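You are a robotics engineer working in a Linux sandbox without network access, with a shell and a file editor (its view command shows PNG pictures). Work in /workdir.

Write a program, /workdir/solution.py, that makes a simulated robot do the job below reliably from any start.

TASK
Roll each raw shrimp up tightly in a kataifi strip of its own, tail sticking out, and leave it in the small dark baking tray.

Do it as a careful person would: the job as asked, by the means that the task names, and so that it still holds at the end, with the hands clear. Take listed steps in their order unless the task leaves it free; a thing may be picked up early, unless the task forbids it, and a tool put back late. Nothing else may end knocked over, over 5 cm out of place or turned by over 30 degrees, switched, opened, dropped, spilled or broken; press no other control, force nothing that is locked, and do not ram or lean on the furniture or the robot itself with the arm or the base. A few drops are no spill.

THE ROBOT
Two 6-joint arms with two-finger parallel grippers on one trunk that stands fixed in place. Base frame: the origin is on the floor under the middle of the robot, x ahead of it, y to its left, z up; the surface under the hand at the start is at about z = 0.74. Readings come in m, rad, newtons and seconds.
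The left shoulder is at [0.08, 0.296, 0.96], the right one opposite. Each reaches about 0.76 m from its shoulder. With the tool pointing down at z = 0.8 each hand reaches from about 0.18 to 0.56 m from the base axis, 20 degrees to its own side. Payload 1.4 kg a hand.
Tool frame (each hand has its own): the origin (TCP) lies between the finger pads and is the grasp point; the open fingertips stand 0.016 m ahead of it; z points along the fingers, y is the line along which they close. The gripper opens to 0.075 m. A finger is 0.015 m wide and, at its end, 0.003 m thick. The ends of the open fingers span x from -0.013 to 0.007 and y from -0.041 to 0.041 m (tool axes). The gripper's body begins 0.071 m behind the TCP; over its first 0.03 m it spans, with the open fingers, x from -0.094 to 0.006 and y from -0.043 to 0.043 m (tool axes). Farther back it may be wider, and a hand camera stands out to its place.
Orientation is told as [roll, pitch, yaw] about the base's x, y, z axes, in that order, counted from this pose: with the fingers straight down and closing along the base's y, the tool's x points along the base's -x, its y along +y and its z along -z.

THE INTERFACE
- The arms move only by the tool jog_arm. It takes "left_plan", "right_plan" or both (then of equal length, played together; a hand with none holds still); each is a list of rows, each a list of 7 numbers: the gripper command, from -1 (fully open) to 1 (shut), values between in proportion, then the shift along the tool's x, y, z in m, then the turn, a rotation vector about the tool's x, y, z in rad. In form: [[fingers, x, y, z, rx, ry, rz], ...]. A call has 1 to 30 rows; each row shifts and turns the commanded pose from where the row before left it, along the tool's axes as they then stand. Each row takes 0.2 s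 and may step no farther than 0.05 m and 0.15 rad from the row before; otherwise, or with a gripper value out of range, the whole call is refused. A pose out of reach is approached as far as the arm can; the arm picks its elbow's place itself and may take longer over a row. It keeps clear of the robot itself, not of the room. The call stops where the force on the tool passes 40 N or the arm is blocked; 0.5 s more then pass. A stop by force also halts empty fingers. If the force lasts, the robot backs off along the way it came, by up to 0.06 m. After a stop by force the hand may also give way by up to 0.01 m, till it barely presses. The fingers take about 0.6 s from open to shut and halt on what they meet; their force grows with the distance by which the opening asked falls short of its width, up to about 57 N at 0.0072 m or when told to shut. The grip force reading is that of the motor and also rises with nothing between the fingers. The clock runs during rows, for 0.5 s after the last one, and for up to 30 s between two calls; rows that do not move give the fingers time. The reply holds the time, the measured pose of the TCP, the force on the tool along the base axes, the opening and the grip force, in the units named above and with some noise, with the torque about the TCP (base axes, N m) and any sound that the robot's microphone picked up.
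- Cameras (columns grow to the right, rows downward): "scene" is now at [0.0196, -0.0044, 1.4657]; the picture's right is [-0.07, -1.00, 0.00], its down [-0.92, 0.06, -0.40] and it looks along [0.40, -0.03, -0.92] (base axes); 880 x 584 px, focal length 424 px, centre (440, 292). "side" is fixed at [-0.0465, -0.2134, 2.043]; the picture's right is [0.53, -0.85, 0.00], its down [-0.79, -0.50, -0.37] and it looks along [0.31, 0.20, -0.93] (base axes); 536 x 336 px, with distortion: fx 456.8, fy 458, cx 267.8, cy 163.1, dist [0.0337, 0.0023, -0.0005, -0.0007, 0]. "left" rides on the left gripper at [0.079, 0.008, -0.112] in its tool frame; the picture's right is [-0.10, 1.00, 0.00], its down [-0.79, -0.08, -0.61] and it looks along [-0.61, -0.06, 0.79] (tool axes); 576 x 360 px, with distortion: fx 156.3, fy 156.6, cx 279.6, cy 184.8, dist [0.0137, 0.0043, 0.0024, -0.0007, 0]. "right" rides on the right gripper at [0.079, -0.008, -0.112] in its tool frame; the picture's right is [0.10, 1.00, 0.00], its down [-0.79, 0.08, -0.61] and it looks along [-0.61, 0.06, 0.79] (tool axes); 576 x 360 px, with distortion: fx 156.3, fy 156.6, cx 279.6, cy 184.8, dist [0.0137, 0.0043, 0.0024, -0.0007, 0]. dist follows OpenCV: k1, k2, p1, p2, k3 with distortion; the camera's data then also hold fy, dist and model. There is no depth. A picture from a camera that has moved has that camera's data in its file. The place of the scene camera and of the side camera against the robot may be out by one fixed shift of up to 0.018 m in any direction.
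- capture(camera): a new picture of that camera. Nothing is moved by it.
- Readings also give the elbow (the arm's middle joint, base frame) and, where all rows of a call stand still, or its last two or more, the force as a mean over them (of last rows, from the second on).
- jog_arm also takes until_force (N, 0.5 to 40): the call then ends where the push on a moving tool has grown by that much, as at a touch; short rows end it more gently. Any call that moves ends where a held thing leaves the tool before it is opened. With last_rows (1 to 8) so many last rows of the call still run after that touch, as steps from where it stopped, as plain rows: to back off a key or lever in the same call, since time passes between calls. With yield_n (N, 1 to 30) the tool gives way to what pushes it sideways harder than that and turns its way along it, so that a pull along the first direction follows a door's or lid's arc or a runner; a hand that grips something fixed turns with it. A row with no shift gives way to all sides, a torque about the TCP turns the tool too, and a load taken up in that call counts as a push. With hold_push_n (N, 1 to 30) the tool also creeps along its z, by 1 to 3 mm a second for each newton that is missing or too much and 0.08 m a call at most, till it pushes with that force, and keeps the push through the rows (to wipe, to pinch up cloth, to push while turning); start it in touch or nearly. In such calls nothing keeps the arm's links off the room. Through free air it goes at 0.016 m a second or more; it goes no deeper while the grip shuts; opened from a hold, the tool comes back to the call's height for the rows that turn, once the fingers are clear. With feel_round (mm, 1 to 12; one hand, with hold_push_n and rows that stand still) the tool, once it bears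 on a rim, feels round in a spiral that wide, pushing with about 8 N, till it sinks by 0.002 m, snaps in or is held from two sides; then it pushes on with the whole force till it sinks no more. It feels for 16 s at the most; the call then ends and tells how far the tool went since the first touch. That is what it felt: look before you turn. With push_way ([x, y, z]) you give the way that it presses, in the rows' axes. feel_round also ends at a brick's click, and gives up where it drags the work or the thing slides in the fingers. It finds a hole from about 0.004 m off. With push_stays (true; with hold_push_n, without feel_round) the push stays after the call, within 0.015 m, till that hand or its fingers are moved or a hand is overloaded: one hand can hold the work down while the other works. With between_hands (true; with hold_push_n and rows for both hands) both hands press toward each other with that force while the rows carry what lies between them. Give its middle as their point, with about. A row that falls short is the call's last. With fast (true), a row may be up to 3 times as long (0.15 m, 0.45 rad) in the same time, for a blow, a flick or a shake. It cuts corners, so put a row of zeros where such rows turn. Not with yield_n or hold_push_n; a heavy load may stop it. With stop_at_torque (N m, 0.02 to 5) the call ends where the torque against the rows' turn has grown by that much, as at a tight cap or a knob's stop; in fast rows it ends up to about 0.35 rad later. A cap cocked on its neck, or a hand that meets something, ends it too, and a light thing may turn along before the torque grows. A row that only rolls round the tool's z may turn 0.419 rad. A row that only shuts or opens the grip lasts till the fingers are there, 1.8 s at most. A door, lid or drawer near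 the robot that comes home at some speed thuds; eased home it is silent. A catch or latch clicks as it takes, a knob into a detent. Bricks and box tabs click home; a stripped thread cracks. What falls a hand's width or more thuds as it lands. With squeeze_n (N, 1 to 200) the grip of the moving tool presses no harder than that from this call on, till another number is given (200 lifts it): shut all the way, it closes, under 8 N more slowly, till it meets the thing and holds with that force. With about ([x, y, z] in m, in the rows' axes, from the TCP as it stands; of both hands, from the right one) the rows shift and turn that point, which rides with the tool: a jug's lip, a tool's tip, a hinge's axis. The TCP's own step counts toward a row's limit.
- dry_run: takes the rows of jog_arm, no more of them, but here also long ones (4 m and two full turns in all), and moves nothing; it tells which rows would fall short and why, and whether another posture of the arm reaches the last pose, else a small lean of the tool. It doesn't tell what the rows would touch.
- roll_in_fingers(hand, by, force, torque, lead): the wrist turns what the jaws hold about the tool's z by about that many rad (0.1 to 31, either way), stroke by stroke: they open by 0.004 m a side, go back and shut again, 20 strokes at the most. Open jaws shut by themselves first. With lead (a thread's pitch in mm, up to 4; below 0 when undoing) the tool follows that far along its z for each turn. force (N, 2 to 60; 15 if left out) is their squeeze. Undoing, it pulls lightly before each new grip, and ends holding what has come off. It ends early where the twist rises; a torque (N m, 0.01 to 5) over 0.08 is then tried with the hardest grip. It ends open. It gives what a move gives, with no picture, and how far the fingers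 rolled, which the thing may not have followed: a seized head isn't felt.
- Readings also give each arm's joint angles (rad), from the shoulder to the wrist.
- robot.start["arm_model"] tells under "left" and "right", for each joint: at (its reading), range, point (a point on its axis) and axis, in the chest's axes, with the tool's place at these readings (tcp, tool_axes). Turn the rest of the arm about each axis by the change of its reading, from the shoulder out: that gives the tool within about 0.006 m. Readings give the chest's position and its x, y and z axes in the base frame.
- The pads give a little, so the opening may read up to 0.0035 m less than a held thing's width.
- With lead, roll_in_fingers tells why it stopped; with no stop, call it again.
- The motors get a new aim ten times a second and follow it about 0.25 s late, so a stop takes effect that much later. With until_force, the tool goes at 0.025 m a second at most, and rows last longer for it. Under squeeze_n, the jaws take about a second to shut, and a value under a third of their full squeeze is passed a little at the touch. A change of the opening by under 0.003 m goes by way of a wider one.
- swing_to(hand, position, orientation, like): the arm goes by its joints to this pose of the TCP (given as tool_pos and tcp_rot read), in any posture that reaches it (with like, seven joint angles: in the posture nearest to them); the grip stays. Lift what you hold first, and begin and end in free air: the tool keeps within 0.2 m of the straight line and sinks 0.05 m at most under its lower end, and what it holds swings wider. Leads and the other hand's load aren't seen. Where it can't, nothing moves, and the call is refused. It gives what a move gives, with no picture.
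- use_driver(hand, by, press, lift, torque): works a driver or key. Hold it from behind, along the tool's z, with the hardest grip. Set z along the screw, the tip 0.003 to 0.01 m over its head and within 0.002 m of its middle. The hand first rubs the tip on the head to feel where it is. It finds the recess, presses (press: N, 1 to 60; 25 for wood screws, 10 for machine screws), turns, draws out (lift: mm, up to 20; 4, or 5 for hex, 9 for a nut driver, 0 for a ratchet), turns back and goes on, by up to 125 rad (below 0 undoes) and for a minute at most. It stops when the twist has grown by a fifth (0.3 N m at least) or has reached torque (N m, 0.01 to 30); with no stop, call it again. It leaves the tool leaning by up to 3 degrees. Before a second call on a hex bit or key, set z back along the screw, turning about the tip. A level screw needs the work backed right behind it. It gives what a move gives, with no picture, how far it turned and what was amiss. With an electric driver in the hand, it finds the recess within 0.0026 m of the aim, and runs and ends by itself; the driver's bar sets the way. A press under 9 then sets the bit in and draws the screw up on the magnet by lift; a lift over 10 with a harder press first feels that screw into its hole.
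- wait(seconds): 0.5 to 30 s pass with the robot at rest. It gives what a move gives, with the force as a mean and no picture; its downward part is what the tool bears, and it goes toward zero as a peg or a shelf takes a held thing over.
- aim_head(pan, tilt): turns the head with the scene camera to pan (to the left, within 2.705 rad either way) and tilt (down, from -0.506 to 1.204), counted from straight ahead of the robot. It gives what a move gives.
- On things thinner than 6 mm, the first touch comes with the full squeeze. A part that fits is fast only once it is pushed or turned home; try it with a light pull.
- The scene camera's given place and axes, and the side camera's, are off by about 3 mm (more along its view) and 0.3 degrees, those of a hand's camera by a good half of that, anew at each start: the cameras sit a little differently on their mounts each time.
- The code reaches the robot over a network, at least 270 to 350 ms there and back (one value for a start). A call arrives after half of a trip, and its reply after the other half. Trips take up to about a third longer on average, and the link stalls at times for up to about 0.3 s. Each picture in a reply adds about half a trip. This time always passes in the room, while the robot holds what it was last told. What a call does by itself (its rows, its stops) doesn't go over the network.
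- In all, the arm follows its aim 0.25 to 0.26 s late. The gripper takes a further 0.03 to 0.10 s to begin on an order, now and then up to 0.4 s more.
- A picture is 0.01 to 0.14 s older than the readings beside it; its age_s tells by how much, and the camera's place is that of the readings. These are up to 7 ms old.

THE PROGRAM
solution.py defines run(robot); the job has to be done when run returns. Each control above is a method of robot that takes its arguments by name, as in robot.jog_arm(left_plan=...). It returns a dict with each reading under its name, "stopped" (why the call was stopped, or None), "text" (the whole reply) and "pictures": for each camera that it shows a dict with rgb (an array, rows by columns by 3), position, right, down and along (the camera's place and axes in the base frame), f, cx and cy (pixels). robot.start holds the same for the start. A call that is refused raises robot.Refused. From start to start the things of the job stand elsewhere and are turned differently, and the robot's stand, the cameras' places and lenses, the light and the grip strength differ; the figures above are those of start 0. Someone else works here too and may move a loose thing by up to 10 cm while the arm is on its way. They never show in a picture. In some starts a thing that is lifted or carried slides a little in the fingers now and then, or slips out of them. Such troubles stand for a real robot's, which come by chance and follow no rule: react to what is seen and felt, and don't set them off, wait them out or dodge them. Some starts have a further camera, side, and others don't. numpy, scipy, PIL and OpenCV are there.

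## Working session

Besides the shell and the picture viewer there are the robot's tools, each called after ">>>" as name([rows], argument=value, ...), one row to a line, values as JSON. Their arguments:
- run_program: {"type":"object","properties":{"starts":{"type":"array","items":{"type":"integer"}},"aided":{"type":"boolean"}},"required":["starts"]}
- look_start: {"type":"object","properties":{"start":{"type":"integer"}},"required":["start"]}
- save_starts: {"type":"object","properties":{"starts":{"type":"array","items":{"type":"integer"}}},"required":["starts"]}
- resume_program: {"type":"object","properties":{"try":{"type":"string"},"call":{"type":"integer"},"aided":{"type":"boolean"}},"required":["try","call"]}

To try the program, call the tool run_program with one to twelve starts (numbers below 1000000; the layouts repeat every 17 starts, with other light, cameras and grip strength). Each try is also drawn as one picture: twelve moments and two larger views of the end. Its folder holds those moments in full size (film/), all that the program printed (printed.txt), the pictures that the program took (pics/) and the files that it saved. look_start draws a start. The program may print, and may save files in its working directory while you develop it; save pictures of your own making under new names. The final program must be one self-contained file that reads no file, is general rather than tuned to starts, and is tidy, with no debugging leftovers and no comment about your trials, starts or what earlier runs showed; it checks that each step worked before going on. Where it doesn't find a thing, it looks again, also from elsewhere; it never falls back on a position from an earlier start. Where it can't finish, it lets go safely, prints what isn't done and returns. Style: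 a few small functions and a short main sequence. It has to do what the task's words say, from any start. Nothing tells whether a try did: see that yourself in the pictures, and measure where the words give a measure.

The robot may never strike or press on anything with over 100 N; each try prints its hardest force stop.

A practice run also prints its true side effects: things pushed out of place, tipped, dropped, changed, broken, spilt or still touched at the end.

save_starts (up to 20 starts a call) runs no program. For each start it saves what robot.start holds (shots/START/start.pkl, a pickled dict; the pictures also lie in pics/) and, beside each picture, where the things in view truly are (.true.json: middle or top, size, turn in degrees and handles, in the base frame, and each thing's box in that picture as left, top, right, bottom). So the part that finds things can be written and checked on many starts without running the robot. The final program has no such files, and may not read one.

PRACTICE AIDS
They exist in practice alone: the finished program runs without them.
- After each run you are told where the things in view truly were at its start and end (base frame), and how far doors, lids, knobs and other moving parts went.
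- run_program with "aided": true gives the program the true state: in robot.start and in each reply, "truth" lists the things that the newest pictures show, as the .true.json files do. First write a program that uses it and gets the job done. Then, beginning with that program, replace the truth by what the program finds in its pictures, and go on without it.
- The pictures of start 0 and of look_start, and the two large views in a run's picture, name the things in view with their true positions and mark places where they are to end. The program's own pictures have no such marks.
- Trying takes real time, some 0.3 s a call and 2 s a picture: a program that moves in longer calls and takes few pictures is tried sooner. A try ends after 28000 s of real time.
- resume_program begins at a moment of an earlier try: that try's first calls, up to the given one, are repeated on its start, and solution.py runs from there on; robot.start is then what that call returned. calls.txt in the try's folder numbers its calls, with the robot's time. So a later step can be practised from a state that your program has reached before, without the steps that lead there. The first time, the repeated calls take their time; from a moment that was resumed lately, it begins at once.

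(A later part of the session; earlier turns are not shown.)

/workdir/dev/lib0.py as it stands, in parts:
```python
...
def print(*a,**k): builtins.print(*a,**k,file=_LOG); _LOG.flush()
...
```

```bash
cd /workdir/dev; cat p3_roll.py
```

```text
# ---------------------------------------------------------------- getting ready

class Lane(Frame):
    """A line on the board or in the tray along which a roll runs."""

    def hand(self, arm, along=0.0, up=0.0, tilt=0.0, depth=0.0, across=0.0, lean=LEANS[0]):
        """Pose of a hand that closes along the lane, tilted forward, with its fingertips depth past the point."""
        sense = 1 if np.sin(self.yaw + arm.side * np.pi / 4) > 0 else -1
        point = self.at(along - depth * np.sin(tilt), across, up - depth * np.cos(tilt))
        return pose(point, wrapped(self.yaw - sense * np.pi / 2), sense * tilt, lean)

    def back_finger(self, arm, along, up, tilt, opening, lean=LEANS[0]):
        """The same, told by the tip of the finger that trails."""
        return self.hand(arm, along + opening / 2 * np.cos(tilt), up - opening / 2 * np.sin(tilt), tilt, lean=lean)


class Bench:
    """Both arms, the head camera, and the board as it was last seen."""

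    def __init__(self, robot):
        self.robot, self.board = robot, None
        self.left, self.right = Arm(robot, "left"), Arm(robot, "right")

    def park(self, *arms):
        """Lift these hands and put them aside, out of the head camera's view of the work."""
        for arm in arms:
            beside = arm.side * self.board.point[1] + 0.34 if self.board else 0
            aside = pose([0.31, arm.side * max(0.30, beside), 0.98], 0)
            if arm.place[2] < BOARD_Z + 0.05:
                arm.move(raised(arm.place, 0.04), free=True)
            if not np.allclose(arm.place, aside, atol=0.02):
                arm.travel(aside)

    def other(self, arm):
        return self.right if arm is self.left else self.left

    def survey(self, find, trouble):
        """What find makes of a picture of the whole counter; the head turns for further looks if need be."""
        self.park(self.right, self.left)
        for pan, tilt in HEAD_TURNS:
            self.robot.aim_head(pan=pan, tilt=tilt)
            view = View(self.robot.capture(camera="scene")["pictures"]["scene"])
            board = find_board(view)
            self.board = board or self.board
            if found := board and find(view, board):
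                return found
        raise Stuck(trouble)


def need(found, trouble):
    if found is None:
        raise Stuck(trouble)
    return found


def calibrate(arm, board, strips):
    """Learn the arm's errors from close views of the board's outline and a touch on it. False if too little fits."""
    arm.error[:], arm.sightings, fitting = 0, [], 0
    for up, tilt, least in ((0.11, 0, 0), (0.05, 20, 15), (0.05, -35, 0), (0.04, 0, 0)):
        for lean in rad(np.arange(least, 40, 5)):
            point = board.at(0, arm.side * (0.135 - 0.076 * np.cos(lean) - 0.128 * np.sin(lean)))
            point[0] = max(board.point[0] - 0.115, np.clip(board.point[0], 0.30, 0.36)) - 0.1 * np.sin(rad(min(tilt, 0)))
            place = Lane(point, board.yaw).hand(arm, 0, up, rad(tilt), lean=lean)
            if arm.reaches(place):
                arm.travel(place, 0.02)
                fitting += arm.learn_from(arm.look(), board)
                break
    arm.white = strip_white(arm.sightings[0][1], strips)
    spot = Lane(board.at(np.clip(0.37 - board.point[0], -0.09, 0.04)), board.yaw).hand(arm)
    spot[5] = need(arm.least_lean(spot), "the board is out of reach")
    arm.move(raised(spot, 0.04), free=True)
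    too_high = arm.feel(spot) - BOARD_Z
    arm.error[8] -= too_high
    arm.place[2] -= too_high
    note('cal', arm.name, fitting, np.degrees(arm.error[:6]).round(1), (arm.error[6:9] * 1000).round(1), 'high %.1f' % (1000 * too_high), arm.white.round(2)) #DBG
    return fitting > 200 and abs(too_high) < 0.012


def get_ready(bench):
    """Find the strips and calibrate both arms on the board. Returns a lane on each strip, the right one first."""
    def both_strips(view, board):
        return strips if len(strips := find_strips(view, board)) == 2 else None

    strips = bench.survey(both_strips, "the two strips are not to be seen")
    for _ in range(3):
        board, good = bench.board, True
        for arm in (bench.left, bench.right):
            good &= calibrate(arm, board, strips)
            bench.park(arm)
        strips = bench.survey(both_strips, "the two strips are not to be seen")
        if good and np.abs(board_corners(board) - board_corners(bench.board)).max() < 0.006:
            break
    else:
        raise Stuck("the hands' cameras do not agree with the board")
    lanes = [Lane(strip.at(-STRIP_LENGTH / 2), strip.yaw) for strip in strips]
    if not all(plan_fold(bench, lane, 0.005) for lane in lanes):
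        lanes = [Lane(strip.at(STRIP_LENGTH / 2), strip.yaw + np.pi) for strip in strips]
    return sorted(lanes, key=lambda lane: lane.point[1])


# ---------------------------------------------------------------- laying a shrimp on its strip

def grasp_pose(arm, shrimp, leans):
    """The most upright pose across this shrimp that the arm reaches, or None."""
    choices = [(flip, tilt, lean) for flip in (0, np.pi) for tilt in rad(np.arange(-40, 41, 10)) for lean in leans]
    for flip, tilt, lean in sorted(choices, key=lambda choice: 1.5 * abs(choice[1]) + abs(choice[2] - LEANS[0])):
        place = pose(shrimp.point, wrapped(shrimp.yaw + flip), tilt, lean)
        if arm.reaches(place, raised(place, 0.07)):
            return place


def pick_shrimp(arm, shrimp, leans, swing, opening):
    """Look closely at the shrimp and lift it. Returns the hand's lean and the shrimp's heading against it, or None."""
    for _ in range(4):
        if (place := grasp_pose(arm, shrimp, leans)) is None:
            return None
        arm.travel(raised(place, 0.06), OPEN)
        expected, shrimp = shrimp, find_shrimp(arm.look(), shrimp, swing)
        if shrimp is None:
            return None
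        if np.linalg.norm(expected.local(shrimp.point)[:2]) < 0.015 and np.cos(shrimp.yaw - expected.yaw) > 0.9:
            break
    if (place := grasp_pose(arm, shrimp, leans)) is None:
        return None
    arm.move(raised(place, 0.035), opening=opening, free=True)
    place[2] = arm.feel(place)
    note('pick', arm.name, np.degrees(place[3:]).round(), 'floor %.1f' % (1000 * (place[2] - shrimp.point[2])), end=' ') #DBG
    if place[2] < shrimp.point[2] + 0.013:
        arm.move(raised(place, max(GRIP_HEIGHT, arm.corner(place) + 0.002)))
        arm.grip(0, GENTLE)
    arm.move(raised(place, 0.07), step=0.015)
    note('w%.1f' % (1000 * arm.width)) #DBG
    return (place[5], shrimp.yaw - place[3]) if arm.holds() else None


def put_shrimp(arm, place):
    """Set the held shrimp down on the surface under this pose. False if it was lost on the way."""
    place = raised(place, GRIP_HEIGHT + 0.001)
    arm.travel(raised(place, 0.045))
    if not arm.holds():
        return False
    arm.move(raised(place, 0.012), free=True)
    tell_put(arm, place) #DBG
    arm.move(place, step=0.004)
    tell_put(arm, place) #DBG
    arm.grip(0.03)
    tell_put(arm, place) #DBG
    arm.move(raised(place, 0.025), raised(place, 0.05), opening=[0.033, OPEN], step=0.01)
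    tell_put(arm, place, '\n') #DBG
    return True


def spare_spot(arm, layer, board, lean):
    """A pose on bare wood in which one arm can leave a shrimp for the other, or for another grip."""
    for across in (0.0, 0.115):
        for along in np.arange(-0.06, 0.07, 0.02):
            place = pose(board.at(along, across), board.yaw, 0, lean)
            if place[0] > 0.33 and arm.reaches(place) and layer.least_lean(place):
                return place
    raise Stuck("no spot on the board is within reach")


def overhang_of(board, lane):
    return -board.local(lane.point)[0] - BOARD_SIZE[0] / 2


def flap_of(board, lane):
    return (SCOOPED_FLAP if overhang_of(board, lane) > 0.008 else PINCHED_FLAP) + V('flap', 0)


def well_laid(board, lane, shrimp):
    along, across, _ = lane.local(shrimp.point)
    return abs(along - flap_of(board, lane)) < 0.0055 and abs(across) < 0.006 and abs(np.cos(shrimp.yaw - lane.yaw)) < 0.2


def lay_shrimp(bench, lane, shrimp=None):
    """Lay a shrimp across the strip, a flap's length from its end. Returns the lane and the shrimp as they then lie."""
    def across_strip(arm, lean):
        place = lane.hand(arm, flap_of(bench.board, lane), STRIP_THICK, lean=lean)
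        return place if arm.reaches(place, raised(place, 0.06)) else None

    missed = []
    for attempt in range(12):
        layer, least = need(next(((arm, lean) for lean in LEANS[:5] for arm in (bench.left, bench.right)
                                  if across_strip(arm, lean) is not None), None), "the strip is out of reach")
        swing = 45 if shrimp else 180
        if shrimp is None:
            shrimps = bench.survey(find_bare_shrimps, "no shrimp is to be seen")
            shrimp = max(shrimps, key=lambda one: one[0] - 0.06 * sum(np.linalg.norm(one[1].point - spot) < 0.03 for spot in missed))[1]
        arm, leans = (layer, LEANS[LEANS >= least]) if shrimp.point[2] > BOARD_Z - 0.005 else (bench.left, ANY_LEANS)
        bench.park(bench.other(arm))
        missed.append(shrimp.point)
        grip, shrimp = pick_shrimp(arm, shrimp, leans, swing, (0.038, 0.032)[attempt % 2]), None
        if grip is None:
            continue
        (lean, twist), place = grip, across_strip(arm, grip[0])
        if on_strip := place is not None:
            place[3] += rad(V('skew', 5)) * np.sign(np.sin(place[3] + twist - lane.yaw))
        else:
            place = spare_spot(arm, layer, bench.board, lean)
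        if not put_shrimp(arm, place):
            continue
        view = arm.look()
        shrimp = find_shrimp(view, Frame(place[:3], place[3] + twist), 45)
        if on_strip:
            lane = find_end(view, lane) or lane
            tell(arm, lane, 'laid %s' % (shrimp and (lane.local(shrimp.point)[:2] * 1000).round())) #DBG
            if shrimp and well_laid(bench.board, lane, shrimp):
                return lane, shrimp
    raise Stuck("the shrimp will not lie across its strip")


# ---------------------------------------------------------------- folding the flap over it

def scoop_end(arm, lane, overhang, tilt, lean):
    """Pinch the end that overhangs the board from below. Returns how far along the strip it is held."""
    edge, opening = overhang - 0.005, 0.02 / np.sin(-tilt)
    finger = partial(lane.back_finger, arm, tilt=tilt, lean=lean)
    arm.move(finger(-0.007, 0.01, opening=opening), opening=opening, free=True)
    arm.move(*[finger(along, up, opening=opening) for along, up in ((-0.007, -0.008), (edge, -0.008), (edge, 0.005))], step=0.004)
    widths = np.linspace(opening, 0, 8)
    arm.move(*[finger(edge, 0.005 + 0.1 * (opening - width), opening=width) for width in widths], opening=widths)
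    return edge


def pinch_end(arm, lane, tilt, lean):
    """Pinch up the end that lies flat on the board. Returns how far along the strip it is held."""
    opening = 0.022
    finger = partial(lane.back_finger, arm, tilt=tilt, lean=lean)
    arm.move(finger(-0.008, 0.02, opening=opening), opening=opening, free=True)
    floor = arm.feel(finger(-0.008, 0.0, opening=opening)) - lane.point[2]
    note('pinch floor %.1f' % (1000 * floor)) #DBG
    widths = np.linspace(opening, 0.002, 8)
    arm.move(*[finger(0.014 - width, floor + 0.0075 * np.sin(lean), opening=width) for width in widths], opening=widths)
    return 0.011


def flap_path(arm, lane, held, first_tilt, along, lean, slant=0.0):
    """Poses that carry the pinched end up and over the shrimp, which lies this far along the strip, and at this slant."""
    radius, path = SHRIMP_RADIUS + STRIP_THICK / 2, []
    for angle in rad(np.arange(25, 216, 10)):
        free = along - held - radius * angle - 0.002
        ahead = along - radius * np.sin(angle) - free * np.cos(angle)
        path.append(lane.hand(arm, ahead, radius * (1 - np.cos(angle)) + free * np.sin(angle) + 0.003,
                              np.interp(angle, rad([45, 190]), [first_tilt, rad(-10)]), 0, slant * (ahead - held), lean))
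    return path


def plan_fold(bench, lane, margin=0.0):
    """The arm, tilt and lean with which the strip's end can be taken and folded over, or None."""
    arms = (bench.right, bench.left) if bench.board.local(lane.point)[1] < 0 else (bench.left, bench.right)
    for tilt in rad([-40, -35, -30] if overhang_of(bench.board, lane) > 0.008 else [-5]):
        for lean in np.sort(LEANS)[1:]:
            for arm in arms:
                if arm.reaches(lane.hand(arm, 0.005 - margin, 0, tilt, lean=lean), lane.hand(arm, 0.01, 0.05, tilt, lean=lean),
                               *flap_path(arm, lane, 0.01, tilt, PINCHED_FLAP, lean)[::6]):
                    return arm, tilt, lean


def fold_flap(bench, lane, shrimp):
    """Fold the strip's end over the shrimp. Returns a lane that starts under the shrimp, or None if that has moved."""
    arm, tilt, lean = need(plan_fold(bench, lane) or plan_fold(bench, lane, -0.01), "the strip's end is out of reach")
    bench.park(bench.other(arm))
    along, slant = lane.local(shrimp.point)[0], wrapped(shrimp.yaw - lane.yaw - np.pi / 2, np.pi)
    for _ in range(3):
        arm.travel(lane.hand(arm, 0.01, 0.05, tilt, lean=lean), OPEN)
        view = arm.look()
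        lane = need(find_end(view, lane), "the strip's end is not to be seen")
        seen = find_shrimp(view, shrimp, 30)
        if seen is None or np.linalg.norm(shrimp.local(seen.point)[:2]) > 0.02:
            return None
        overhang = overhang_of(bench.board, lane)
        held = scoop_end(arm, lane, overhang, tilt, lean) if tilt < rad(-10) else pinch_end(arm, lane, tilt, lean)
        tell(arm, lane, 'held %s %d %d over%.0f' % (arm.name, np.degrees(tilt), np.degrees(lean), 1000 * overhang)) #DBG
        arm.move(*flap_path(arm, lane, held, tilt, along, lean, slant), step=0.008)
        arm.grip(0.012)
        roll = Lane(lane.at(along), lane.yaw + slant)
        arm.move(arm.place + np.r_[lane.axes @ [0.008, 0, 0.025], 0, 0, 0], roll.hand(arm, 0, 0.06, lean=lean),
                 opening=[0.012, OPEN], step=[0.008, 0.02], free=True)
        tell(arm, lane, 'folded') #DBG
        if roll := find_roll(arm.look(), roll, FOLD_RADIUS):
            return roll
    raise Stuck("the strip's end cannot be folded over the shrimp")


# ---------------------------------------------------------------- carrying and winding

def pinch_roll(hand, arm, radius, tilt, depth):
    """Close the fingers gently on the roll that lies where the hand's lane starts. Returns its radius, or None."""
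    opening, ahead = 2 * radius + 0.018, 0.003 * np.array([np.cos(tilt), -np.sin(tilt)]) + [0, radius]
    if arm.move(hand(*ahead, tilt, -0.026), hand(*ahead, tilt, -0.02), hand(*ahead, tilt, depth), hand(0, radius, tilt, depth),
                opening=[opening] * 3 + [opening - 0.008], step=[0.02, 0.004, 0.007, 0.002], swing=0.14):
        arm.grip(0, GENTLE)
        if arm.width > 0.02:
            return arm.width / 2 + 0.001
    arm.grip(opening)
    arm.move(hand(*ahead, tilt, -0.03))


def let_go(arm, *places, opening):
    """Open a little, draw the fingers off the roll, then open wide on the way to the last pose."""
    narrow = arm.width + 0.006
    arm.grip(narrow)
    arm.move(*places, opening=[narrow, opening], step=[0.008, 0.02], swing=0.14, free=True)


def carry_legs(arm, roll, goal, along, tilts, lean):
    """Poses that lift a roll till its loose end hangs, that begin to lay this end out, and that bring the roll down."""
    start, end = partial(roll.hand, arm, lean=lean), partial(goal.hand, arm, lean=lean)
    loose = STRIP_LENGTH - SCOOPED_FLAP
    return ([start(-0.035, 0, tilts[0]), start(0, 0.06, tilts[0]), start(0.02, 0.05, tilts[0]), start(0.03, loose + 0.02, tilts[0])],
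            [end(along + loose + 0.03, loose + 0.035, tilts[1])],
            [end(along + 0.055, 0.04, tilts[2]), end(along + 0.014, 0.021, tilts[2]), end(along, 0.013, tilts[2])])


def plan_carry(arm, roll, goal, along, last_tilts):
    """The tilts for the three legs and the lean with which the arm can carry this roll, or None."""
    for lean in LEANS:
        tilts = [next((tilt for tilt in rad(choices) if arm.reaches(*carry_legs(arm, roll, goal, along, [tilt] * 3, lean)[leg])), None)
                 for leg, choices in enumerate(([-15, -5], [0, -20, 20, -35], last_tilts))]
        if None not in tilts:
            return tilts, lean


def carry_roll(arm, roll, goal, along, last_tilts):
    """Take the folded shrimp by its sleeve and set it down so far along the goal lane."""
    tilts, lean = need(plan_carry(arm, roll, goal, along, last_tilts), "the roll cannot be carried within reach")
    behind = carry_legs(arm, roll, goal, along, tilts, lean)[0][0]
    arm.travel(raised(behind, 0.06), 0.004)
    roll.point[2] = arm.feel(behind)
    note('carry', arm.name, np.degrees([*tilts, lean]).round(), 'floor %.1f' % (1000 * (roll.point[2] - BOARD_Z))) #DBG
    arm.move(raised(behind, 0.045))
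    for _ in range(4):
        arm.move(roll.hand(arm, 0, 0.055, tilts[0], lean=lean), opening=OPEN, free=True)
        roll = need(find_roll(arm.look(), roll, FOLD_RADIUS), "the folded shrimp is not to be seen")
        lifting, hanging, laying = carry_legs(arm, roll, goal, along, tilts, lean)
        radius = pinch_roll(partial(roll.hand, arm, lean=lean), arm, FOLD_RADIUS, tilts[0], CARRY_DEPTH)
        tell(arm, roll, 'pinched') #DBG
        if radius and arm.move(*lifting[2:]) and arm.holds():
            break
    else:
        raise Stuck("the folded shrimp cannot be lifted")
    arm.travel(*hanging)
    arm.travel(laying[0], step=0.014)
    arm.move(laying[1], free=True, step=0.01)
    tell(arm, goal, 'over') #DBG
    if not arm.holds():
        raise Stuck("the folded shrimp slipped out of the fingers")
    hand = partial(goal.hand, arm, tilt=tilts[2], lean=lean)
    arm.move(*[hand(along + ahead, radius + up, depth=CARRY_DEPTH) for ahead, up in ((0.004, 0.003), (0, 0.002), (0, 0))], step=0.006)
    let_go(arm, hand(along, radius, depth=-0.022), hand(along, radius, depth=-0.035), opening=0.06)
    tell(arm, goal, 'left') #DBG


def hand_over(bench, roll):
    """Turn the roll with the left hand so that it lies across the board within reach of the right one."""
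    left, right, board = bench.left, bench.right, bench.board
    yaw, tilts = wrapped(roll.yaw + np.pi / 2), [-10, 5, 20]
    for back in (0.02, 0.05, 0.08, -0.01, -0.04):
        goal = Lane(board.at(max(-0.06, 0.33 - board.point[0])) - back * heading(yaw), yaw)
        if plan_carry(left, roll, goal, 0.0, tilts) and right.least_lean(goal.hand(right, -0.035, 0, rad(-5)), leans=LEANS[:3]):
            bench.park(right)
            carry_roll(left, roll, goal, 0.0, tilts)
            return goal
    raise Stuck("no place on the board is within reach of both hands")


def prepare_wall(bench, roll, head_side, end):
    """Choose a side wall of the tray, near one of its ends, and look and feel for it from close by.

    The wall suits the way the hand will hold this roll. Returns the lane from it, and how far across the tray's middle is."""
    arm, tray = bench.right, bench.survey(find_tray, "the tray is not to be seen")
    yaw = tray.yaw + np.pi / 2 * np.sign(np.sin(roll.yaw - roll.hand(arm)[3]))
    tail_out = head_side * end * np.sin(tray.yaw - yaw) < 0
    room = TRAY_INSIDE[0] / 2 - 0.012 - (GRIP_TO_TAIL if tail_out else GRIP_TO_HEAD + 0.012)
    wall = Lane(tray.at(max(end * room, NEAREST_LANE - tray.point[0])) - heading(yaw) * TRAY_INSIDE[1] / 2, yaw)
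    spot, middle = wall.hand(arm, 0.04), wall.local(tray.point)[1]
    spot[5] = need(arm.least_lean(spot, raised(spot, 0.06)), "the tray is out of reach")
    arm.travel(raised(spot, 0.04), 0.004)
    wall.point[2] = arm.feel(spot)
    note('tray floor %.1f' % (1000 * (wall.point[2] - TRAY_FLOOR_Z))) #DBG
    arm.move(raised(spot, 0.03), wall.hand(arm, FOLD_RADIUS, FOLD_RADIUS, LOOK_TILT, -0.035, lean=spot[5]), opening=0.06, free=True)
    wall = need(find_wall(arm.look(), wall, middle), "the tray's wall is not to be seen")
    arm.move(raised(arm.place, 0.03))
    return wall, middle


def ride_over(arm, roll, radius, first, lean):
    """Roll forward under the leading fingertip, from this angle off the top, till both fingers can close on the roll.

    Returns how far the roll has run."""
    tilt, reach = rad(V('tilt', -25)), radius - V('press', 0.002)
    angles = np.linspace(first, np.pi / 2 + tilt, 9)
    widths = np.maximum(2 * radius * np.sin(angles - tilt) + 0.004, 0.012)

    def finger(angle, width, off=0.0):
        out = np.interp(angle, [rad(20), angles[-1]], [reach, radius + 0.0035]) + off
        return roll.back_finger(arm, radius * (angle - first) + out * np.sin(angle), radius + out * np.cos(angle), tilt, -width - 0.003, lean)

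    arm.move(raised(finger(first, widths[0], 0.008), 0.012), opening=widths[0], swing=0.14, free=True)
    arm.move(finger(first, widths[0], 0.006), *map(finger, angles, widths), opening=[widths[0], *widths], step=V('step', 0.005))
    return radius * (angles[-1] - first), tilt


def wind(arm, wall, middle):
    """Roll forward and draw back to the wall, which keeps the roll from unwinding, until no strip is left."""
    radius, last, across = FOLD_RADIUS, rad(42), 0.0
    lean = need(arm.least_lean(wall.hand(arm, 0.0, 0.02, rad(-30)), wall.hand(arm, 0.015, 0.013, last), wall.hand(arm, 0.06, 0.013, last),
                               leans=np.sort(LEANS)[V('lean', 0):]), "the tray is out of reach")
    note('lean %.0f' % np.degrees(lean)) #DBG
    arm.move(wall.hand(arm, radius, radius, LOOK_TILT, -0.035, lean=lean), opening=0.06, free=True)
    for _ in range(V('cycles', 30)):
        view = arm.look()
        seen = find_wall(view, wall, middle) or wall
        moved = wall.local(seen.point)[0] #DBG
        wall = Lane(seen.point, wall.yaw + 0.3 * (seen.yaw - wall.yaw))
        roll = need(find_roll(view, Lane(wall.at(radius, across), wall.yaw), radius), "the roll is not to be seen in the tray")
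        tell_cycle(arm, wall, roll, moved, radius) #DBG
        if roll.loose < V('done', 0.028):
            return
        wanted = roll.loose - 0.008
        wanted = wanted / np.ceil(wanted / 0.042) + 0.004
        along, across, _ = wall.local(roll.point)
        roll = Lane(wall.at(max(along + 0.003, radius), across), wall.yaw)
        hand = partial(roll.hand, arm, lean=lean)
        run, first = ride_over(arm, roll, radius, np.clip(rad(132) - wanted / radius, rad(-55), 0), lean)
        tell(arm, roll, '  rode %.0f' % (1000 * run)) #DBG
        if arm.grip(0, GENTLE) < 0.02:
            note('MISSED %.0f' % (1000 * arm.width)) #DBG
            let_go(arm, hand(run, radius, first, -0.022), wall.hand(arm, radius, radius, LOOK_TILT, -0.035, across, lean), opening=0.06)
            continue
        radius = arm.width / 2 + 0.001
        tilts = np.linspace(first, np.clip(first + (wanted - run) / radius, rad(15), last), 8)
        rolling = [hand(run + radius * (tilt - first), radius, tilt, -0.001) for tilt in tilts[1:]]
        back = partial(wall.hand, arm, radius + V('gap', 0.004), across=across - np.clip(0.3 * across, -0.004, 0.004), lean=lean)
        arm.move(*rolling, raised(rolling[-1], 0.002), back(radius + 0.002, tilts[-1], -0.001), back(radius, tilts[-1], -0.001),
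                 step=0.006, swing=0.2)
        tell(arm, wall, '  back') #DBG
        let_go(arm, back(radius, tilts[-1], -0.022), back(radius, LOOK_TILT, -0.035), opening=0.06)
    raise Stuck("the strip does not wind up")


def roll_up(bench, lane, second):
    """Lay a shrimp on this strip, fold the strip over it, carry both to the tray and wind the rest of the strip on."""
    for _ in range(4):
        lane, shrimp = lay_shrimp(bench, lane)
        if roll := fold_flap(bench, lane, shrimp):
            break
    else:
        raise Stuck("the shrimp does not stay on its strip")
    if second:
        roll = hand_over(bench, roll)
    wall, middle = prepare_wall(bench, roll, np.sign(np.sin(shrimp.yaw - lane.yaw)), 1 if second else -1)
    carry_roll(bench.right, roll, wall, FOLD_RADIUS + 0.003, [20])
    wind(bench.right, wall, middle)
    end_view(bench.right, wall) #DBG


def main(robot):
    bench = Bench(robot)
    try:
        for second, lane in enumerate(get_ready(bench)):
            if second not in V('rolls', (0, 1)): continue #DBG
            roll_up(bench, lane, second)
    except Stuck as reason:
        print("Not done:", reason)
        note("STUCK", reason) #DBG
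    for arm in (bench.right, bench.left):
        arm.grip(0.05)
        bench.park(arm)
    bench.survey(find_tray, '') #DBG
```

```bash
cd /workdir/dev; cat dbg.py ds.py v2.py t_wall.py
```

```text
import pickle, builtins, os, re
np.set_printoptions(precision=4, suppress=True, linewidth=200)
_LOG=open('log.txt','w'); _N=[0]
def note(*a,**k): builtins.print(*a,file=_LOG,**k); _LOG.flush()
def start_no():
    m=re.search(r'start(\d+)',os.getcwd()); return int(m.group(1)) if m else None
VAR={}
def V(name,default): return VAR.get(name,default)
class Spy:
    def __init__(s,r): s.r=r; s.start=r.start; s.Refused=r.Refused; s.truth=r.start.get('truth'); s.t=0; s.fake=getattr(r,'is_fake',None) is True if type(r).__name__=='Fake' else False
    def __getattr__(s,n):
        def f(**k):
            rep=getattr(s.r,n)(**k)
            if rep.get('truth') is not None: s.truth=rep['truth']
            s.t=rep.get('time_s',s.t); return rep
        return f
def things(robot,name):
    t=robot.truth or []; t=t['things'] if isinstance(t,dict) else t
    return [x for x in t if name in x['name'] and ('centre' in x or 'top' in x)]
def run(robot):
    try: SPY[0]=Spy(robot); main(SPY[0])
    except Exception:
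        import traceback; note(traceback.format_exc()); builtins.print('EXC')
def keep(robot,tag,view,near=None,got=None,**more):
    if robot.fake: return
    _N[0]+=1; d=dict(view.__dict__); d['rgb']=view.rgb.astype(np.uint8)
    pickle.dump(dict(view=d,truth=robot.truth,near=near and (near.point,near.yaw),got=got,t=robot.t,**more),open('d%03d_%s.pkl'%(_N[0],tag),'wb'))
def grip_point(t): return np.array(t['centre'])+0.021*heading(rad(t['yaw']))
def strip_ends(t): c=np.array(t['own_corners']); return np.array([c[:2].mean(0),c[2:].mean(0)])
WAY=[1]
def roll_now(robot,ln):
    t=min(things(robot,'raw'),key=lambda t:np.linalg.norm(grip_point(t)-ln.at(0.03))); c=grip_point(t)
    k=min((strip_ends(s)[::WAY[0]] for s in things(robot,'strip')),key=lambda k:np.linalg.norm(k[0]-c))
    return ln.local(c),wrapped(rad(t['yaw'])-ln.yaw),t['tilt'],ln.local(k)
def tell(a,ln,tag):
    if a.robot.fake or not a.robot.truth: return note(tag)
    tip=ln.local(a.true_place(a.joints)[:3])*1000
    try: c,y,t,k=roll_now(a.robot,ln)
    except Exception: return note(tag,'?')
    c=c*1000; k=k*1000; d=k[0]-c
    note('%s w%.0f tip%.0f,%.0f s%.0f,%.0f,%.0f y%d a%.0f r%.0f o%.0f L%.0f,%.0f,%.0f'%(tag,a.width*1000,tip[0],tip[2],*c,np.degrees(wrapped(y-np.pi/2,np.pi)),np.degrees(np.arctan2(-d[0],-d[2]))%360,np.hypot(d[0],d[2]),d[1],k[1,0]-c[0],k[1,1]-c[1],k[1,2]))
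def tell_cycle(a,wall,roll,moved,radius):
    s=wall.local(roll.point)*1000; head='c w%+.0f s%.0f,%.0f l%.0f,%.0f r%.1f'%(1000*moved,s[0],s[1],1000*roll.loose,1000*roll.aside,1000*radius)
    if a.robot.fake or not a.robot.truth: return note(head)
    try:
        t=min(things(a.robot,'raw'),key=lambda t:np.linalg.norm(grip_point(t)-roll.point)); h=heading(rad(t['yaw'])); c=grip_point(t)
        k=min((strip_ends(s)[::WAY[0]] for s in things(a.robot,'strip')),key=lambda k:np.linalg.norm(k[0]-c)); d=(k[0]-c)@wall.axes; e=(k[1]-c)@wall.axes
        tr=things(a.robot,'tray')[0]; tray=Frame(tr.get('centre',tr.get('top')),wrapped(rad(tr['yaw']+90),np.pi))
        note(head,'T g%.0f z%.0f a%.0f L%.0f,%.0f i%.0f o%.0f y%.0f'%(85-1000*abs(tray.local(c)[1]),1000*(c[2]-0.744),np.degrees(np.arctan2(-d[0],-d[2]))%360,1000*e[0],1000*(k[1,2]-0.744),1000*(k[0]-c)@h,1000*(k[1]-c)@h,np.degrees(np.arcsin(h@wall.axes[:,0]))))
    except Exception as x: note(head,'?')
def pic(a,tag,at):
    v=a.look(); _N[0]+=1; c=v.pixels(at).round().astype(int); im=v.rgb[max(0,c[1]-45):c[1]+45,c[0]-50:c[0]+50]
    if a.robot.fake or not im.size: return
    im=cv2.resize(im,(300,270),interpolation=cv2.INTER_CUBIC).clip(0,255).astype(np.uint8)
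    cv2.putText(im,'%s %s'%(start_no(),tag),(3,14),0,0.5,(0,255,0)); cv2.imwrite('snap%03d.png'%_N[0],im[...,::-1])
def end_view(a,wall):
    a.move(raised(a.place,0.01)); lean=a.least_lean(wall.hand(a,0.015,0.05),leans=rad([35,30,25,20,10]))
    if lean:
        a.move(wall.hand(a,0.015,0.05,lean=lean),opening=0.07,free=True); pic(a,'end',wall.at(0.015,0,0.015))
    note('t%.0f'%a.robot.t)
_feel=Arm.feel
Arm.feel=lambda a,p: (a.move(p),p[2])[1] if a.robot.fake else _feel(a,p)
SPY=[None]
def _dump(tag,f):
    def g(view,*a,**k):
        r=f(view,*a,**k); near=a[0] if a else None
        keep(SPY[0],tag,view,near,None,way=WAY[0],args=[x for x in a[1:]],arm='',found=(r.point,r.yaw) if isinstance(r,Frame) else None)
        if r is None: note('NONE',tag,_N[0])
        return r
    return g
find_shrimp=_dump('shrimp',find_shrimp); find_end=_dump('end',find_end); find_roll=_dump('roll',find_roll); find_wall=_dump('wall',find_wall); find_board=_dump('scene',find_board)
_ready=get_ready
def get_ready(b):
    l=_ready(b); WAY[0]=1 if np.cos(l[0].yaw)>0 else -1; note('way',WAY[0],'t%.0f'%b.robot.t); return l
def tell_put(a,place,end=' | '):
    if a.robot.fake or not a.robot.truth: return
    try:
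        tip=a.true_place(a.joints)[:3]; t=min(things(a.robot,'raw'),key=lambda t:np.linalg.norm(grip_point(t)-tip)); c=grip_point(t)
        k=min((strip_ends(s) for s in things(a.robot,'strip')),key=lambda k:np.linalg.norm(k.mean(0)-tip))
        note('z%.1f F%.0f s%.0f,%.0f,%.1f n%.0f'%(1000*(tip[2]-place[2]),a.reply[a.name+'_wrist_force'][2],*(1000*(c-tip)[:2]),1000*(c[2]-0.762),1000*np.linalg.norm(k[1]-k[0])),end=end)
    except Exception: note('?',end=end)
import pickle,glob,sys,numpy as np,cv2
G={}
def code(*files):
    src=''.join(open('/workdir/dev/'+f).read() for f in files); src='\n'.join(l for l in src.split('\n') if '#DBG' not in l or '#DBG2' in l); exec(src,G); return G
code('p0_head.py','p1_arm.py','p2_see.py','p3_roll.py'); globals().update({k:v for k,v in G.items() if not k.startswith('__')})
np.set_printoptions(precision=1,suppress=True,linewidth=200)
def load(f):
    d=pickle.load(open(f,'rb')); v=View.__new__(View); v.__dict__.update(d['view']); v.rgb=v.rgb.astype(np.float32); d['v']=v; d['name']=f.split('/')[-2].replace('_start','.')[1:]+'.'+f.split('/')[-1][1:4].lstrip('0')
    if d['near']: d['near']=Lane(*d['near'])
    t=d['truth'] or []; d['T']=t['things'] if isinstance(t,dict) else t; return d
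def th(d,name): return [x for x in d['T'] if name in x['name'] and ('centre' in x or 'top' in x)]
def files(pat,tag): return sorted(glob.glob(f'/workdir/runs/{pat}/d*_{tag}.pkl'))
def label(im,t):
    im=np.ascontiguousarray(np.clip(im,0,255).astype(np.uint8)); cv2.putText(im,t,(2,11),0,0.38,(0,255,0)); return im
def sheet(ims,cols,out='/workdir/v/a.png'):
    h,w=max(i.shape[0] for i in ims),max(i.shape[1] for i in ims); rows=-(-len(ims)//cols); S=np.zeros((rows*h,cols*w,3),np.uint8)
    for k,i in enumerate(ims): S[k//cols*h:k//cols*h+i.shape[0],k%cols*w:k%cols*w+i.shape[1]]=i
    cv2.imwrite(out,S[...,::-1])
def lane_pic(d,along=(-0.04,0.07),across=(-0.05,0.05),up=0.013,cell=0.0006,gain=1.3):
    n=d['near']; return label(d['v'].colours(grid(Frame(n.at(up=up),n.yaw),along,across,cell)).transpose(1,0,2)[::-1]*gain,d['name'])
def grip_point(t): return np.array(t['centre'])+0.021*heading(rad(t['yaw']))
def ends(t): c=np.array(t['own_corners']); return np.array([c[:2].mean(0),c[2:].mean(0)])
def true_board(d):
    b=th(d,'board'); return Frame([*b[0]['centre'][:2],BOARD_Z],wrapped(rad(b[0]['yaw']+90),np.pi)) if b else None
_W={}
def white_for(f,arm):
    key=(f.rsplit('/',1)[0],arm)
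    if key not in _W:
        ws=[]
        for g in sorted(glob.glob(key[0]+'/d*_*.pkl')):
            if 'scene' in g: continue
            d=load(g)
            if d['arm']==arm and (g.endswith('end.pkl') or g.endswith('roll.pkl')) and d['near'].point[2]>0.755:
                c=d['v'].colours(grid(d['near'],(0.09,0.14) if g.endswith('end.pkl') else (0.03,0.07),(-0.008,0.008),0.002)).reshape(-1,3); ws.append(np.median(tint_of(c),0)-STRIP_TINT)
            if len(ws)>=8: break
        _W[key]=np.median(sorted(ws,key=lambda w:abs(w[0]-0.21)+abs(w[1]-0.3)+0.2*abs(w[2]-4.45))[:2],0) if ws else np.array([0.21,0.29,4.5])
    return _W[key]
def loadw(f):
    d=load(f)
    if not hasattr(d['v'],'white') or not np.any(d['v'].white): d['v'].white=white_for(f,d['arm'])
    return d
_i=[0,1,2,3,4,5,6,7,8,10,11,12].index((start_no() or 0)%17); VAR.update(rolls=(0,),tilt=[-18,-30][_i%2],press=[0.001,0.003][_i//2%2],cycles=8); note(VAR)
import sys; sys.path.insert(0,'/workdir/dev')
from ds import *
G['Lane']=Lane; bad=[]; allres=[]
for run in sorted(glob.glob('/workdir/runs/'+sys.argv[1]+'_start*')):
    es=[]
    for f in sorted(glob.glob(run+'/d*_wall.pkl')):
        d=load(f); t=th(d,'tray')[0]; tray=Frame(t.get('top',t.get('centre')),wrapped(rad(t['yaw']+90),np.pi)); n=d['near']
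        w=find_wall(d['v'],n,*d['args']); side=np.sign(tray.local(n.point)[1])
        es.append((None if w is None else 1000*(0.082-side*tray.local(w.point)[1]),None if w is None else np.degrees(wrapped(w.yaw-tray.yaw-np.pi/2,np.pi)),f))
    if not es: continue
    m=np.median([e[0] for e in es if e[0] is not None]); r=[None if e[0] is None else round(e[0]-m) for e in es]
    bad+=[e[2] for e,x in zip(es,r) if x is None or abs(x)>3]; allres+=[x for x in r if x is not None]
    print(run[-10:].replace('_start','.'),'%+d'%side,'m%.0f'%m,'bad',[x for x in r if x is None or abs(x)>2],'yaw %.1f'%np.std([e[1] for e in es if e[1] is not None]),end=' ; ')
print(len(bad),len(allres))
if bad: sheet([lane_pic(load(f),along=(-0.06,0.07),across=(-0.08,0.08),up=0.01,cell=0.0008,gain=1.7) for f in bad[::max(1,len(bad)//12)][:12]],6)
```

```bash
cd /workdir/runs; ls | tail -30 | tr '\n' ' '; ls 035_start0 | tr '\n' ' ' | cut -c1-900; echo; cat 035_start0/log.txt | cut -c1-200; cat ../dev/mont.py; nproc
```

```text
034_start0 034_start1 034_start10 034_start11 034_start12 034_start2 034_start3 034_start4 034_start5 034_start6 034_start7 034_start8 035_start0 035_start1 035_start10 035_start11 035_start12 035_start2 035_start3 035_start4 035_start5 035_start6 035_start7 035_start8 036_start0 036_start12 036_start13 036_start15 036_start16 036_start4 calls.txt d001_scene.pkl d002_scene.pkl d003_scene.pkl d004_shrimp.pkl d005_shrimp.pkl d006_end.pkl d007_shrimp.pkl d008_shrimp.pkl d009_end.pkl d010_end.pkl d011_shrimp.pkl d012_roll.pkl d013_scene.pkl d014_wall.pkl d015_roll.pkl d016_wall.pkl d017_roll.pkl d018_wall.pkl d019_roll.pkl d020_wall.pkl d021_roll.pkl d022_wall.pkl d023_roll.pkl d024_wall.pkl d025_roll.pkl d026_wall.pkl d027_roll.pkl d028_wall.pkl d029_roll.pkl d031_scene.pkl film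 film.png log.txt pics printed.txt snap030.png solution.py 

{'rolls': (0,), 'tilt': -18, 'press': 0.001, 'cycles': 8}
cal left 573 [-0.7  0.   0.3  0.9 -0.6  0.8] [ 2.5  4.6 -0. ] high -0.2 [0.2  0.28 4.49]
cal right 563 [-0.5 -0.   0.2 -0.7  0.5  1.4] [-1.7  7.8 -0.5] high 2.0 [0.21 0.3  4.55]
way -1 t73
pick left [-36.   0.  10.] floor 0.2 w20.6
z12.3 F2 s-5,-5,24.0 n230 | z0.4 F2 s-5,-5,13.0 n230 | z-0.5 F1 s-5,-6,12.0 n230 | z49.5 F-2 s-5,-6,12.0 n230
laid [80. -0.] w74 tip79,59 s82,4,12 y4 a82 r79 o3 L152,4,-1
pick left [-86.   0.  10.] floor 0.6 w20.6
z11.7 F1 s-5,-6,25.0 n230 | z-0.3 F2 s-6,-6,13.0 n230 | z-0.9 F1 s-4,-5,13.0 n230 | z49.5 F-1 s-4,-6,13.0 n230
laid [74.  0.] w75 tip73,59 s76,5,13 y5 a81 r73 o2 L158,3,-1
pinch floor -1.2
STOP right stopped in row 10 (right hand): the held thing left the tool; the commanded pose is now th []
held right -5 5 over-216 w3 tip8,4 s73,8,13 y6 a85 r67 o1 L159,3,-1
folded w75 tip76,58 s73,8,13 y5 a264 r24 o14 L158,3,-1
tray floor -1.9
carry right [-5.  0. 20. 10.] floor -1.0
pinched w25 tip-1,9 s0,8,13 y0 a283 r22 o10 L157,-10,0
over w26 tip28,21 s25,3,25 y-6 a306 r23 o10 L152,-13,13
left w60 tip27,48 s7,-0,15 y0 a276 r22 o11 L155,-10,18
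lean 0
c w-1 s13,3 l165,-16 r13.5 T g17 z13 a276 L155,16 i11 o-8 y1
  rode 29 w31 tip32,14 s26,-6,17 y-5 a25 r13 o16 L121,-9,19
  back w26 tip20,15 s19,-1,16 y-6 a86 r13 o15 L114,-6,3
c w-0 s19,2 l119,-6 r13.7 T g24 z13 a75 L117,1 i13 o3 y4
  rode 27 w32 tip29,14 s22,-4,15 y-9 a142 r15 o14 L90,-5,3
  back w28 tip21,16 s19,-3,18 y-6 a200 r13 o14 L83,-1,3
c w+0 s13,-13 l91,10 r15.2 T g20 z14 a167 L88,1 i13 o10 y7
  rode 30 w34 tip32,15 s25,8,18 y-4 a286 r15 o12 L60,1,3
  back w29 tip20,17 s18,1,18 y-8 a336 r13 o13 L44,-4,3
c w-15 s24,-4 l59,4 r15.5 T g28 z15 a277 L56,1 i13 o2 y8
  rode 19 w35 tip20,16 s13,9,17 y-3 a282 r16 o11 L54,-4,3
  back w28 tip22,16 s19,6,18 y-5 a324 r15 o12 L46,-2,3
c w-1 s17,1 l56,6 r15.2 T g21 z15 a283 L53,1 i12 o2 y5
  rode 19 w35 tip21,15 s12,6,17 y0 a294 r16 o13 L49,3,3
  back w28 tip21,16 s19,8,18 y-4 a331 r15 o12 L40,3,3
c w-0 s12,3 l53,9 r15.3 T g18 z15 a291 L50,1 i13 o4 y1
  rode 19 w35 tip22,15 s14,4,20 y-2 a2 r13 o14 L31,4,3
  back w29 tip21,16 s19,6,21 y-4 a44 r15 o14 L17,6,3
c w+0 s14,-1 l26,6 r15.7 T g22 z18 a32 L21,1 i14 o8 y4
t369
import sys
from PIL import Image, ImageDraw
def mont(files,out,cols=2,scale=1.0,crop=None,label=True):
    ims=[]
    for f in files:
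        im=Image.open(f).convert('RGB') if isinstance(f,str) else f
        if crop: im=im.crop(crop)
        im=im.resize((int(im.width*scale),int(im.height*scale)),Image.BICUBIC)
        if label and isinstance(f,str) and "snap" not in f: ImageDraw.Draw(im).text((3,3),f.split('/')[-1],fill=(0,255,0))
        ims.append(im)
    w=max(i.width for i in ims);h=max(i.height for i in ims)
    W=Image.new('RGB',(w*cols,h*((len(ims)+cols-1)//cols)))
    for j,im in enumerate(ims): W.paste(im,((j%cols)*w,(j//cols)*h))
    W.save(out)
if __name__=='__main__':
    out,cols,scale,crop=sys.argv[1:5]
    mont(sys.argv[5:],out,int(cols),float(scale),None if crop=='-' else tuple(map(int,crop.split(','))))
2
```

```bash
cd /workdir/runs; python3 ../dev/mont.py /workdir/v/a.png 5 1.0 - 035_start*/snap*.png 034_start*/snap*.png; for s in 2 6 7 8; do echo == $s; grep -E '^(c |t[0-9]|lean|left|STUCK|MISS)' 035_start$s/log.txt | cut -c1-100; done
```

```text
== 2
left w60 tip30,45 s14,11,14 y6 a270 r32 o-4 L151,19,12
lean 0
c w-0 s24,8 l153,19 r13.5 T g32 z13 a280 L151,12 i9 o-2 y7
c w-5 s7,6 l127,9 r13.4 T g21 z13 a285 L125,1 i4 o-9 y2
c w-16 s10,-1 l103,3 r12.6 T g26 z15 a342 L101,1 i5 o-7 y-3
c w-13 s30,7 l68,-6 r14.5 T g31 z14 a133 L67,1 i1 o1 y3
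c w-1 s21,2 l38,-6 r16.0 T g18 z17 a234 L39,1 i3 o4 y3
c w-1 s18,2 l31,-8 r16.2 T g17 z20 a275 L29,1 i2 o3 y-1
c w+3 s16,1 l26,-4 r16.0 T g18 z20 a287 L22,1 i2 o6 y1
t358
== 6
left w60 tip30,45 s30,7,14 y4 a228 r23 o-2 L138,11,-1
lean 0
c w-22 s47,8 l150,10 r13.5 T g31 z13 a228 L138,-2 i4 o1 y4
c w-2 s16,9 l140,-6 r13.7 T g15 z15 a296 L137,1 i2 o-4 y-1
c w+1 s25,-3 l98,3 r14.2 T g26 z14 a72 L94,1 i4 o-15 y-8
c w-1 s16,7 l83,-9 r14.6 T g19 z14 a143 L76,1 i-0 o4 y3
c w+0 s14,-2 l45,-8 r14.8 T g16 z19 a295 L40,1 i1 o4 y2
MISSED 0
c w+2 s59,-13 l54,-1 r14.8 T g48 z15 a234 L53,1 i1 o1 y-0
c w+0 s22,-2 l39,-8 r16.0 T g15 z20 a304 L36,1 i1 o-0 y1
c w-2 s25,-1 l25,2 r15.3 T g30 z14 a83 L-11,1 i1 o0 y-4
t340
== 7
left w60 tip25,44 s19,13,13 y4 a228 r31 o6 L146,-18,8
lean 0
c w-0 s22,4 l150,-17 r13.5 T g29 z12 a228 L147,7 i-4 o30 y6
c w-22 s11,-2 l140,-24 r13.4 T g17 z13 a284 L137,1 i-3 o25 y1
c w+8 s11,-8 l101,-17 r13.0 T g28 z13 a45 L95,1 i-1 o36 y7
c w-8 s8,-7 l82,-25 r14.5 T g22 z10 a128 L76,1 i-3 o33 y3
c w+2 s16,-15 l37,-20 r15.8 T g25 z17 a276 L39,4 i-2 o33 y7
c w+16 s-2,-13 l19,-8 r15.7 T g25 z18 a340 L19,2 i-2 o35 y10
t352
== 8
left w60 tip29,47 s14,14,14 y-2 a284 r19 o-2 L142,-26,9
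lean 0
c w+0 s21,0 l145,-17 r13.5 T g23 z13 a284 L142,8 i1 o21 y-2
c w-1 s16,6 l131,-19 r14.7 T g20 z15 a281 L130,4 i-1 o35 y2
c w-5 s17,1 l97,-10 r14.3 T g24 z18 a290 L94,4 i2 o31 y3
c w-0 s15,3 l91,-11 r14.5 T g23 z16 a349 L87,4 i-1 o34 y5
c w+1 s22,13 l44,-16 r14.8 T g29 z17 a142 L43,4 i1 o36 y13
c w-1 s14,2 l24,-1 r16.7 T g16 z16 a254 L15,1 i-1 o36 y6
t356
```

View /workdir/v/a.png

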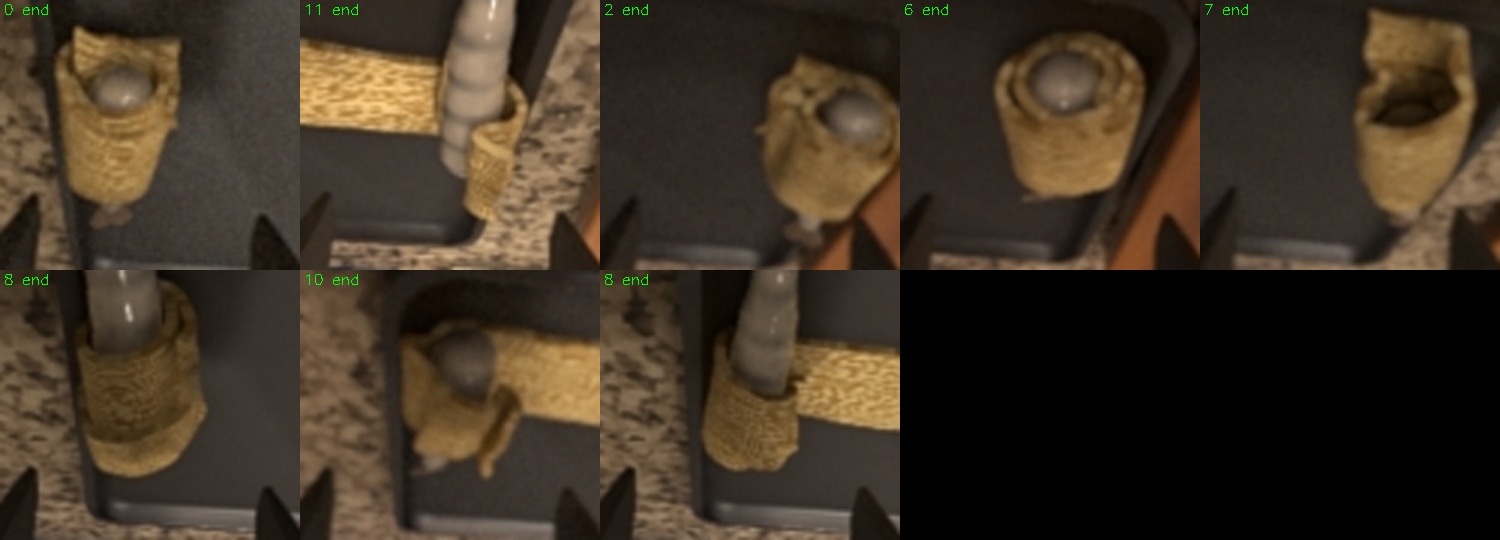

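```bash
cd /workdir/runs; cat > ../dev/helix.py <<'E'
import re,sys,glob,numpy as np
for run in sorted(glob.glob('/workdir/runs/'+sys.argv[1]+'_start*')):
    out=[]
    for l in open(run+'/log.txt'):
        m=re.search(r'(laid|held \w+|folded|pinched|over|left).* y(-?\d+) a(\d+) r(\d+) o(-?\d+) L(-?\d+),(-?\d+)',l)
        if m and not l.startswith('c '):
            h=int(m[2])-np.degrees(np.arctan2(int(m[7]),int(m[6])))
            if m[1]=='laid' : out=[o for o in out if not o.startswith('la') or len(out)>2]
            out.append('%s%+.0f'%(m[1][:2]+(m[1][5] if m[1].startswith('held') else ''),h)+('(a%s o%s)'%(m[3],m[5]) if m[1] in('folded','left') else ''))
        m=re.search(r'^c .* i(-?\d+) o(-?\d+)',l)
        if m: out.append(m[2])
        if l.startswith('way'): out.append(l.split()[1])
    print(run[-10:].replace('_start','.'),' '.join(out))
E
python3 ../dev/helix.py '03[45]'; grep -vE '^(z|c |  )' 035_start7/log.txt | cut -c1-120
```

```text
034.0 -1 la+5 her+5 fo+5(a85 o3) her+5 fo+4(a282 o13) pi+4 ov+6 le+6(a274 o7) -13 -19 -15 -18 -13 -20 -15 -12 -13 -7 -3 -3 -3 1 0 -2 -1 -5 -6 -8 -12 -12 -10
034.1 1 la+3 her+3 fo+3(a213 o8) pi+4 ov-4 le-2(a198 o4) 5 -101 -4 9 5 -10 3 6 3 6 7 27 28 18 13 15 16 14 14 15 13 15 17 28
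34.10 -1 la-0 her-0 fo+1(a209 o6) pi-0 ov+4 le+3(a220 o-4) -7
34.11 1 la+3 her+3 fo+4(a257 o13) pi+5 ov-1 le+1(a268 o10) -4 -15 -19 -14 -12 -11 -5 -10 -24 -16 -11 -6 -1 -3 -2 -2 -3 -1 -4 -3 -6 -5 -4 -4
34.12 1 la+7 her+8 fo+5(a251 o14) pi+7 ov-6 le+6(a218 o12) -15 2 34 37 38 35 43 47 47 57 44 57 62 62 38 12 19 19 21 16 16 13 6 19
034.2 1 la-3 her-2 fo-2(a204 o-5) pi-5 ov-5 le-4(a213 o-3) -7 1 -6 -9 -7 -2 -4 -3 2 11 4 11 15 9 14 6 19 27 18 18 23 22 26 25
034.3 -1 la+1 her+1 fo-2(a257 o15) pi+7 ov+3 le+11(a275 o17) -30 -25 -21 -9 -13 -3 -9 -3 -6 -9 -11 -13 -15 -13 -12 -12 -13 -13 -10 -17 -21 -13
034.4 -1 la+3 her+3 fo+1(a246 o8) pi+2 ov+3 le+2(a285 o6) -5 -12 -7 -8 -2 9 15 11 5 -1 -3 1 -1 1 0 -4 -4 -5 -10 -9 -8 -7 -8 -8
034.5 -1 la-4 her-4 fo-4(a260 o-5) pi-4 ov+3 le+5(a294 o-4) 12 13 6 -1 -11 10 12 11 17 21 26 27 29 26 23 22 22 20 25 28 28 28 19 19
034.6 1 la-4
034.7 1 la-5 her-5 fo-3(a167 o-2) pi-4 ov-5 le-0(a270 o-3) 2 3 -12 -9
034.8 -1 la-2 her-2 fo-1(a270 o-3) pi-5 ov-2 le-3(a288 o-6) -9 3
035.0 -1 la+4 her+5 fo+4(a264 o14) pi+4 ov-1 le+4(a276 o11) -8 3 10 2 2 4 8
035.1 1 la-50
35.10 -1 la+5 her+6 fo+1(a271 o11) pi+3 ov+8 le+11(a276 o9) -28 -25 -6 -3
35.11 1 la+2 her+2 fo+1(a204 o13) pi+6 ov-8 le-4(a155 o9) 8
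35.12 1 la+5
035.2 1 la-4 her-4 fo-2(a188 o-5) pi-1 ov-7 le-1(a270 o-4) -2 -9 -7 1 4 3 6
035.3 -1 la+38
035.4 -1 la+6 her+7 fo+4(a275 o13) pi+5 ov+8 le+8(a272 o15) -17 -17 -10 -11 -11 -10 -10 -10
035.5 -1 la-4 her-4 fo-4(a83 o2) her-5 fo-2(a276 o-6) pi-5 ov-1 le+2(a278 o-3) 3 22 11 13 10 10 9 9
035.6 1 la-1 her-1 fo+0(a206 o-7) pi-1 ov-2 le-1(a228 o-2) 1 -4 -15 4 4 1 -0 0
035.7 1 la-3 her-4 fo-1(a166 o-3) pi-4 pi-6 ov+7 le+11(a228 o6) 30 25 36 33 33 35
035.8 -1 la-1 her-1 fo+0(a280 o-2) pi-1 ov+8 le+8(a284 o-2) 21 35 31 34 36 36
{'rolls': (0,), 'tilt': -30, 'press': 0.003, 'cycles': 8}
cal left 614 [-0.1  0.3  0.5  3.5  0.9 -1.3] [-12.3   9.8  -0.1] high 3.9 [0.06 0.17 4.58]
cal right 616 [-0.5 -0.   0.3  0.1 -0.6  0.7] [-12.9   0.8   0.1] high 2.4 [0.21 0.28 4.48]
way 1 t73
pick left [-45.   0.  10.] floor -6.3 w20.4
pick right [-2.  0. 10.] floor 0.2 w20.7
laid [62.  5.] w75 tip64,60 s76,2,12 y-4 a78 r65 o-3 L165,-2,1
held right -40 5 over20 w2 tip15,9 s80,-2,12 y-5 a95 r59 o-4 L167,-2,1
folded w75 tip63,62 s81,-2,12 y-2 a166 r28 o-3 L166,-2,1
tray floor -1.3
carry right [-15.   0.  20.  10.] floor 0.8
pinched w22 tip-1,9 s12,-1,10 y2 a182 r32 o-7 L164,16,0
STOP right stopped in row 6 (right hand): the held thing left the tool; the commanded pose is now the []
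pinched w22 tip7,11 s20,1,11 y-1 a152 r25 o1 L153,14,0
over w22 tip26,20 s26,13,21 y0 a216 r31 o5 L141,-18,4
left w60 tip25,44 s19,13,13 y4 a228 r31 o6 L146,-18,8
lean 0
t352
```

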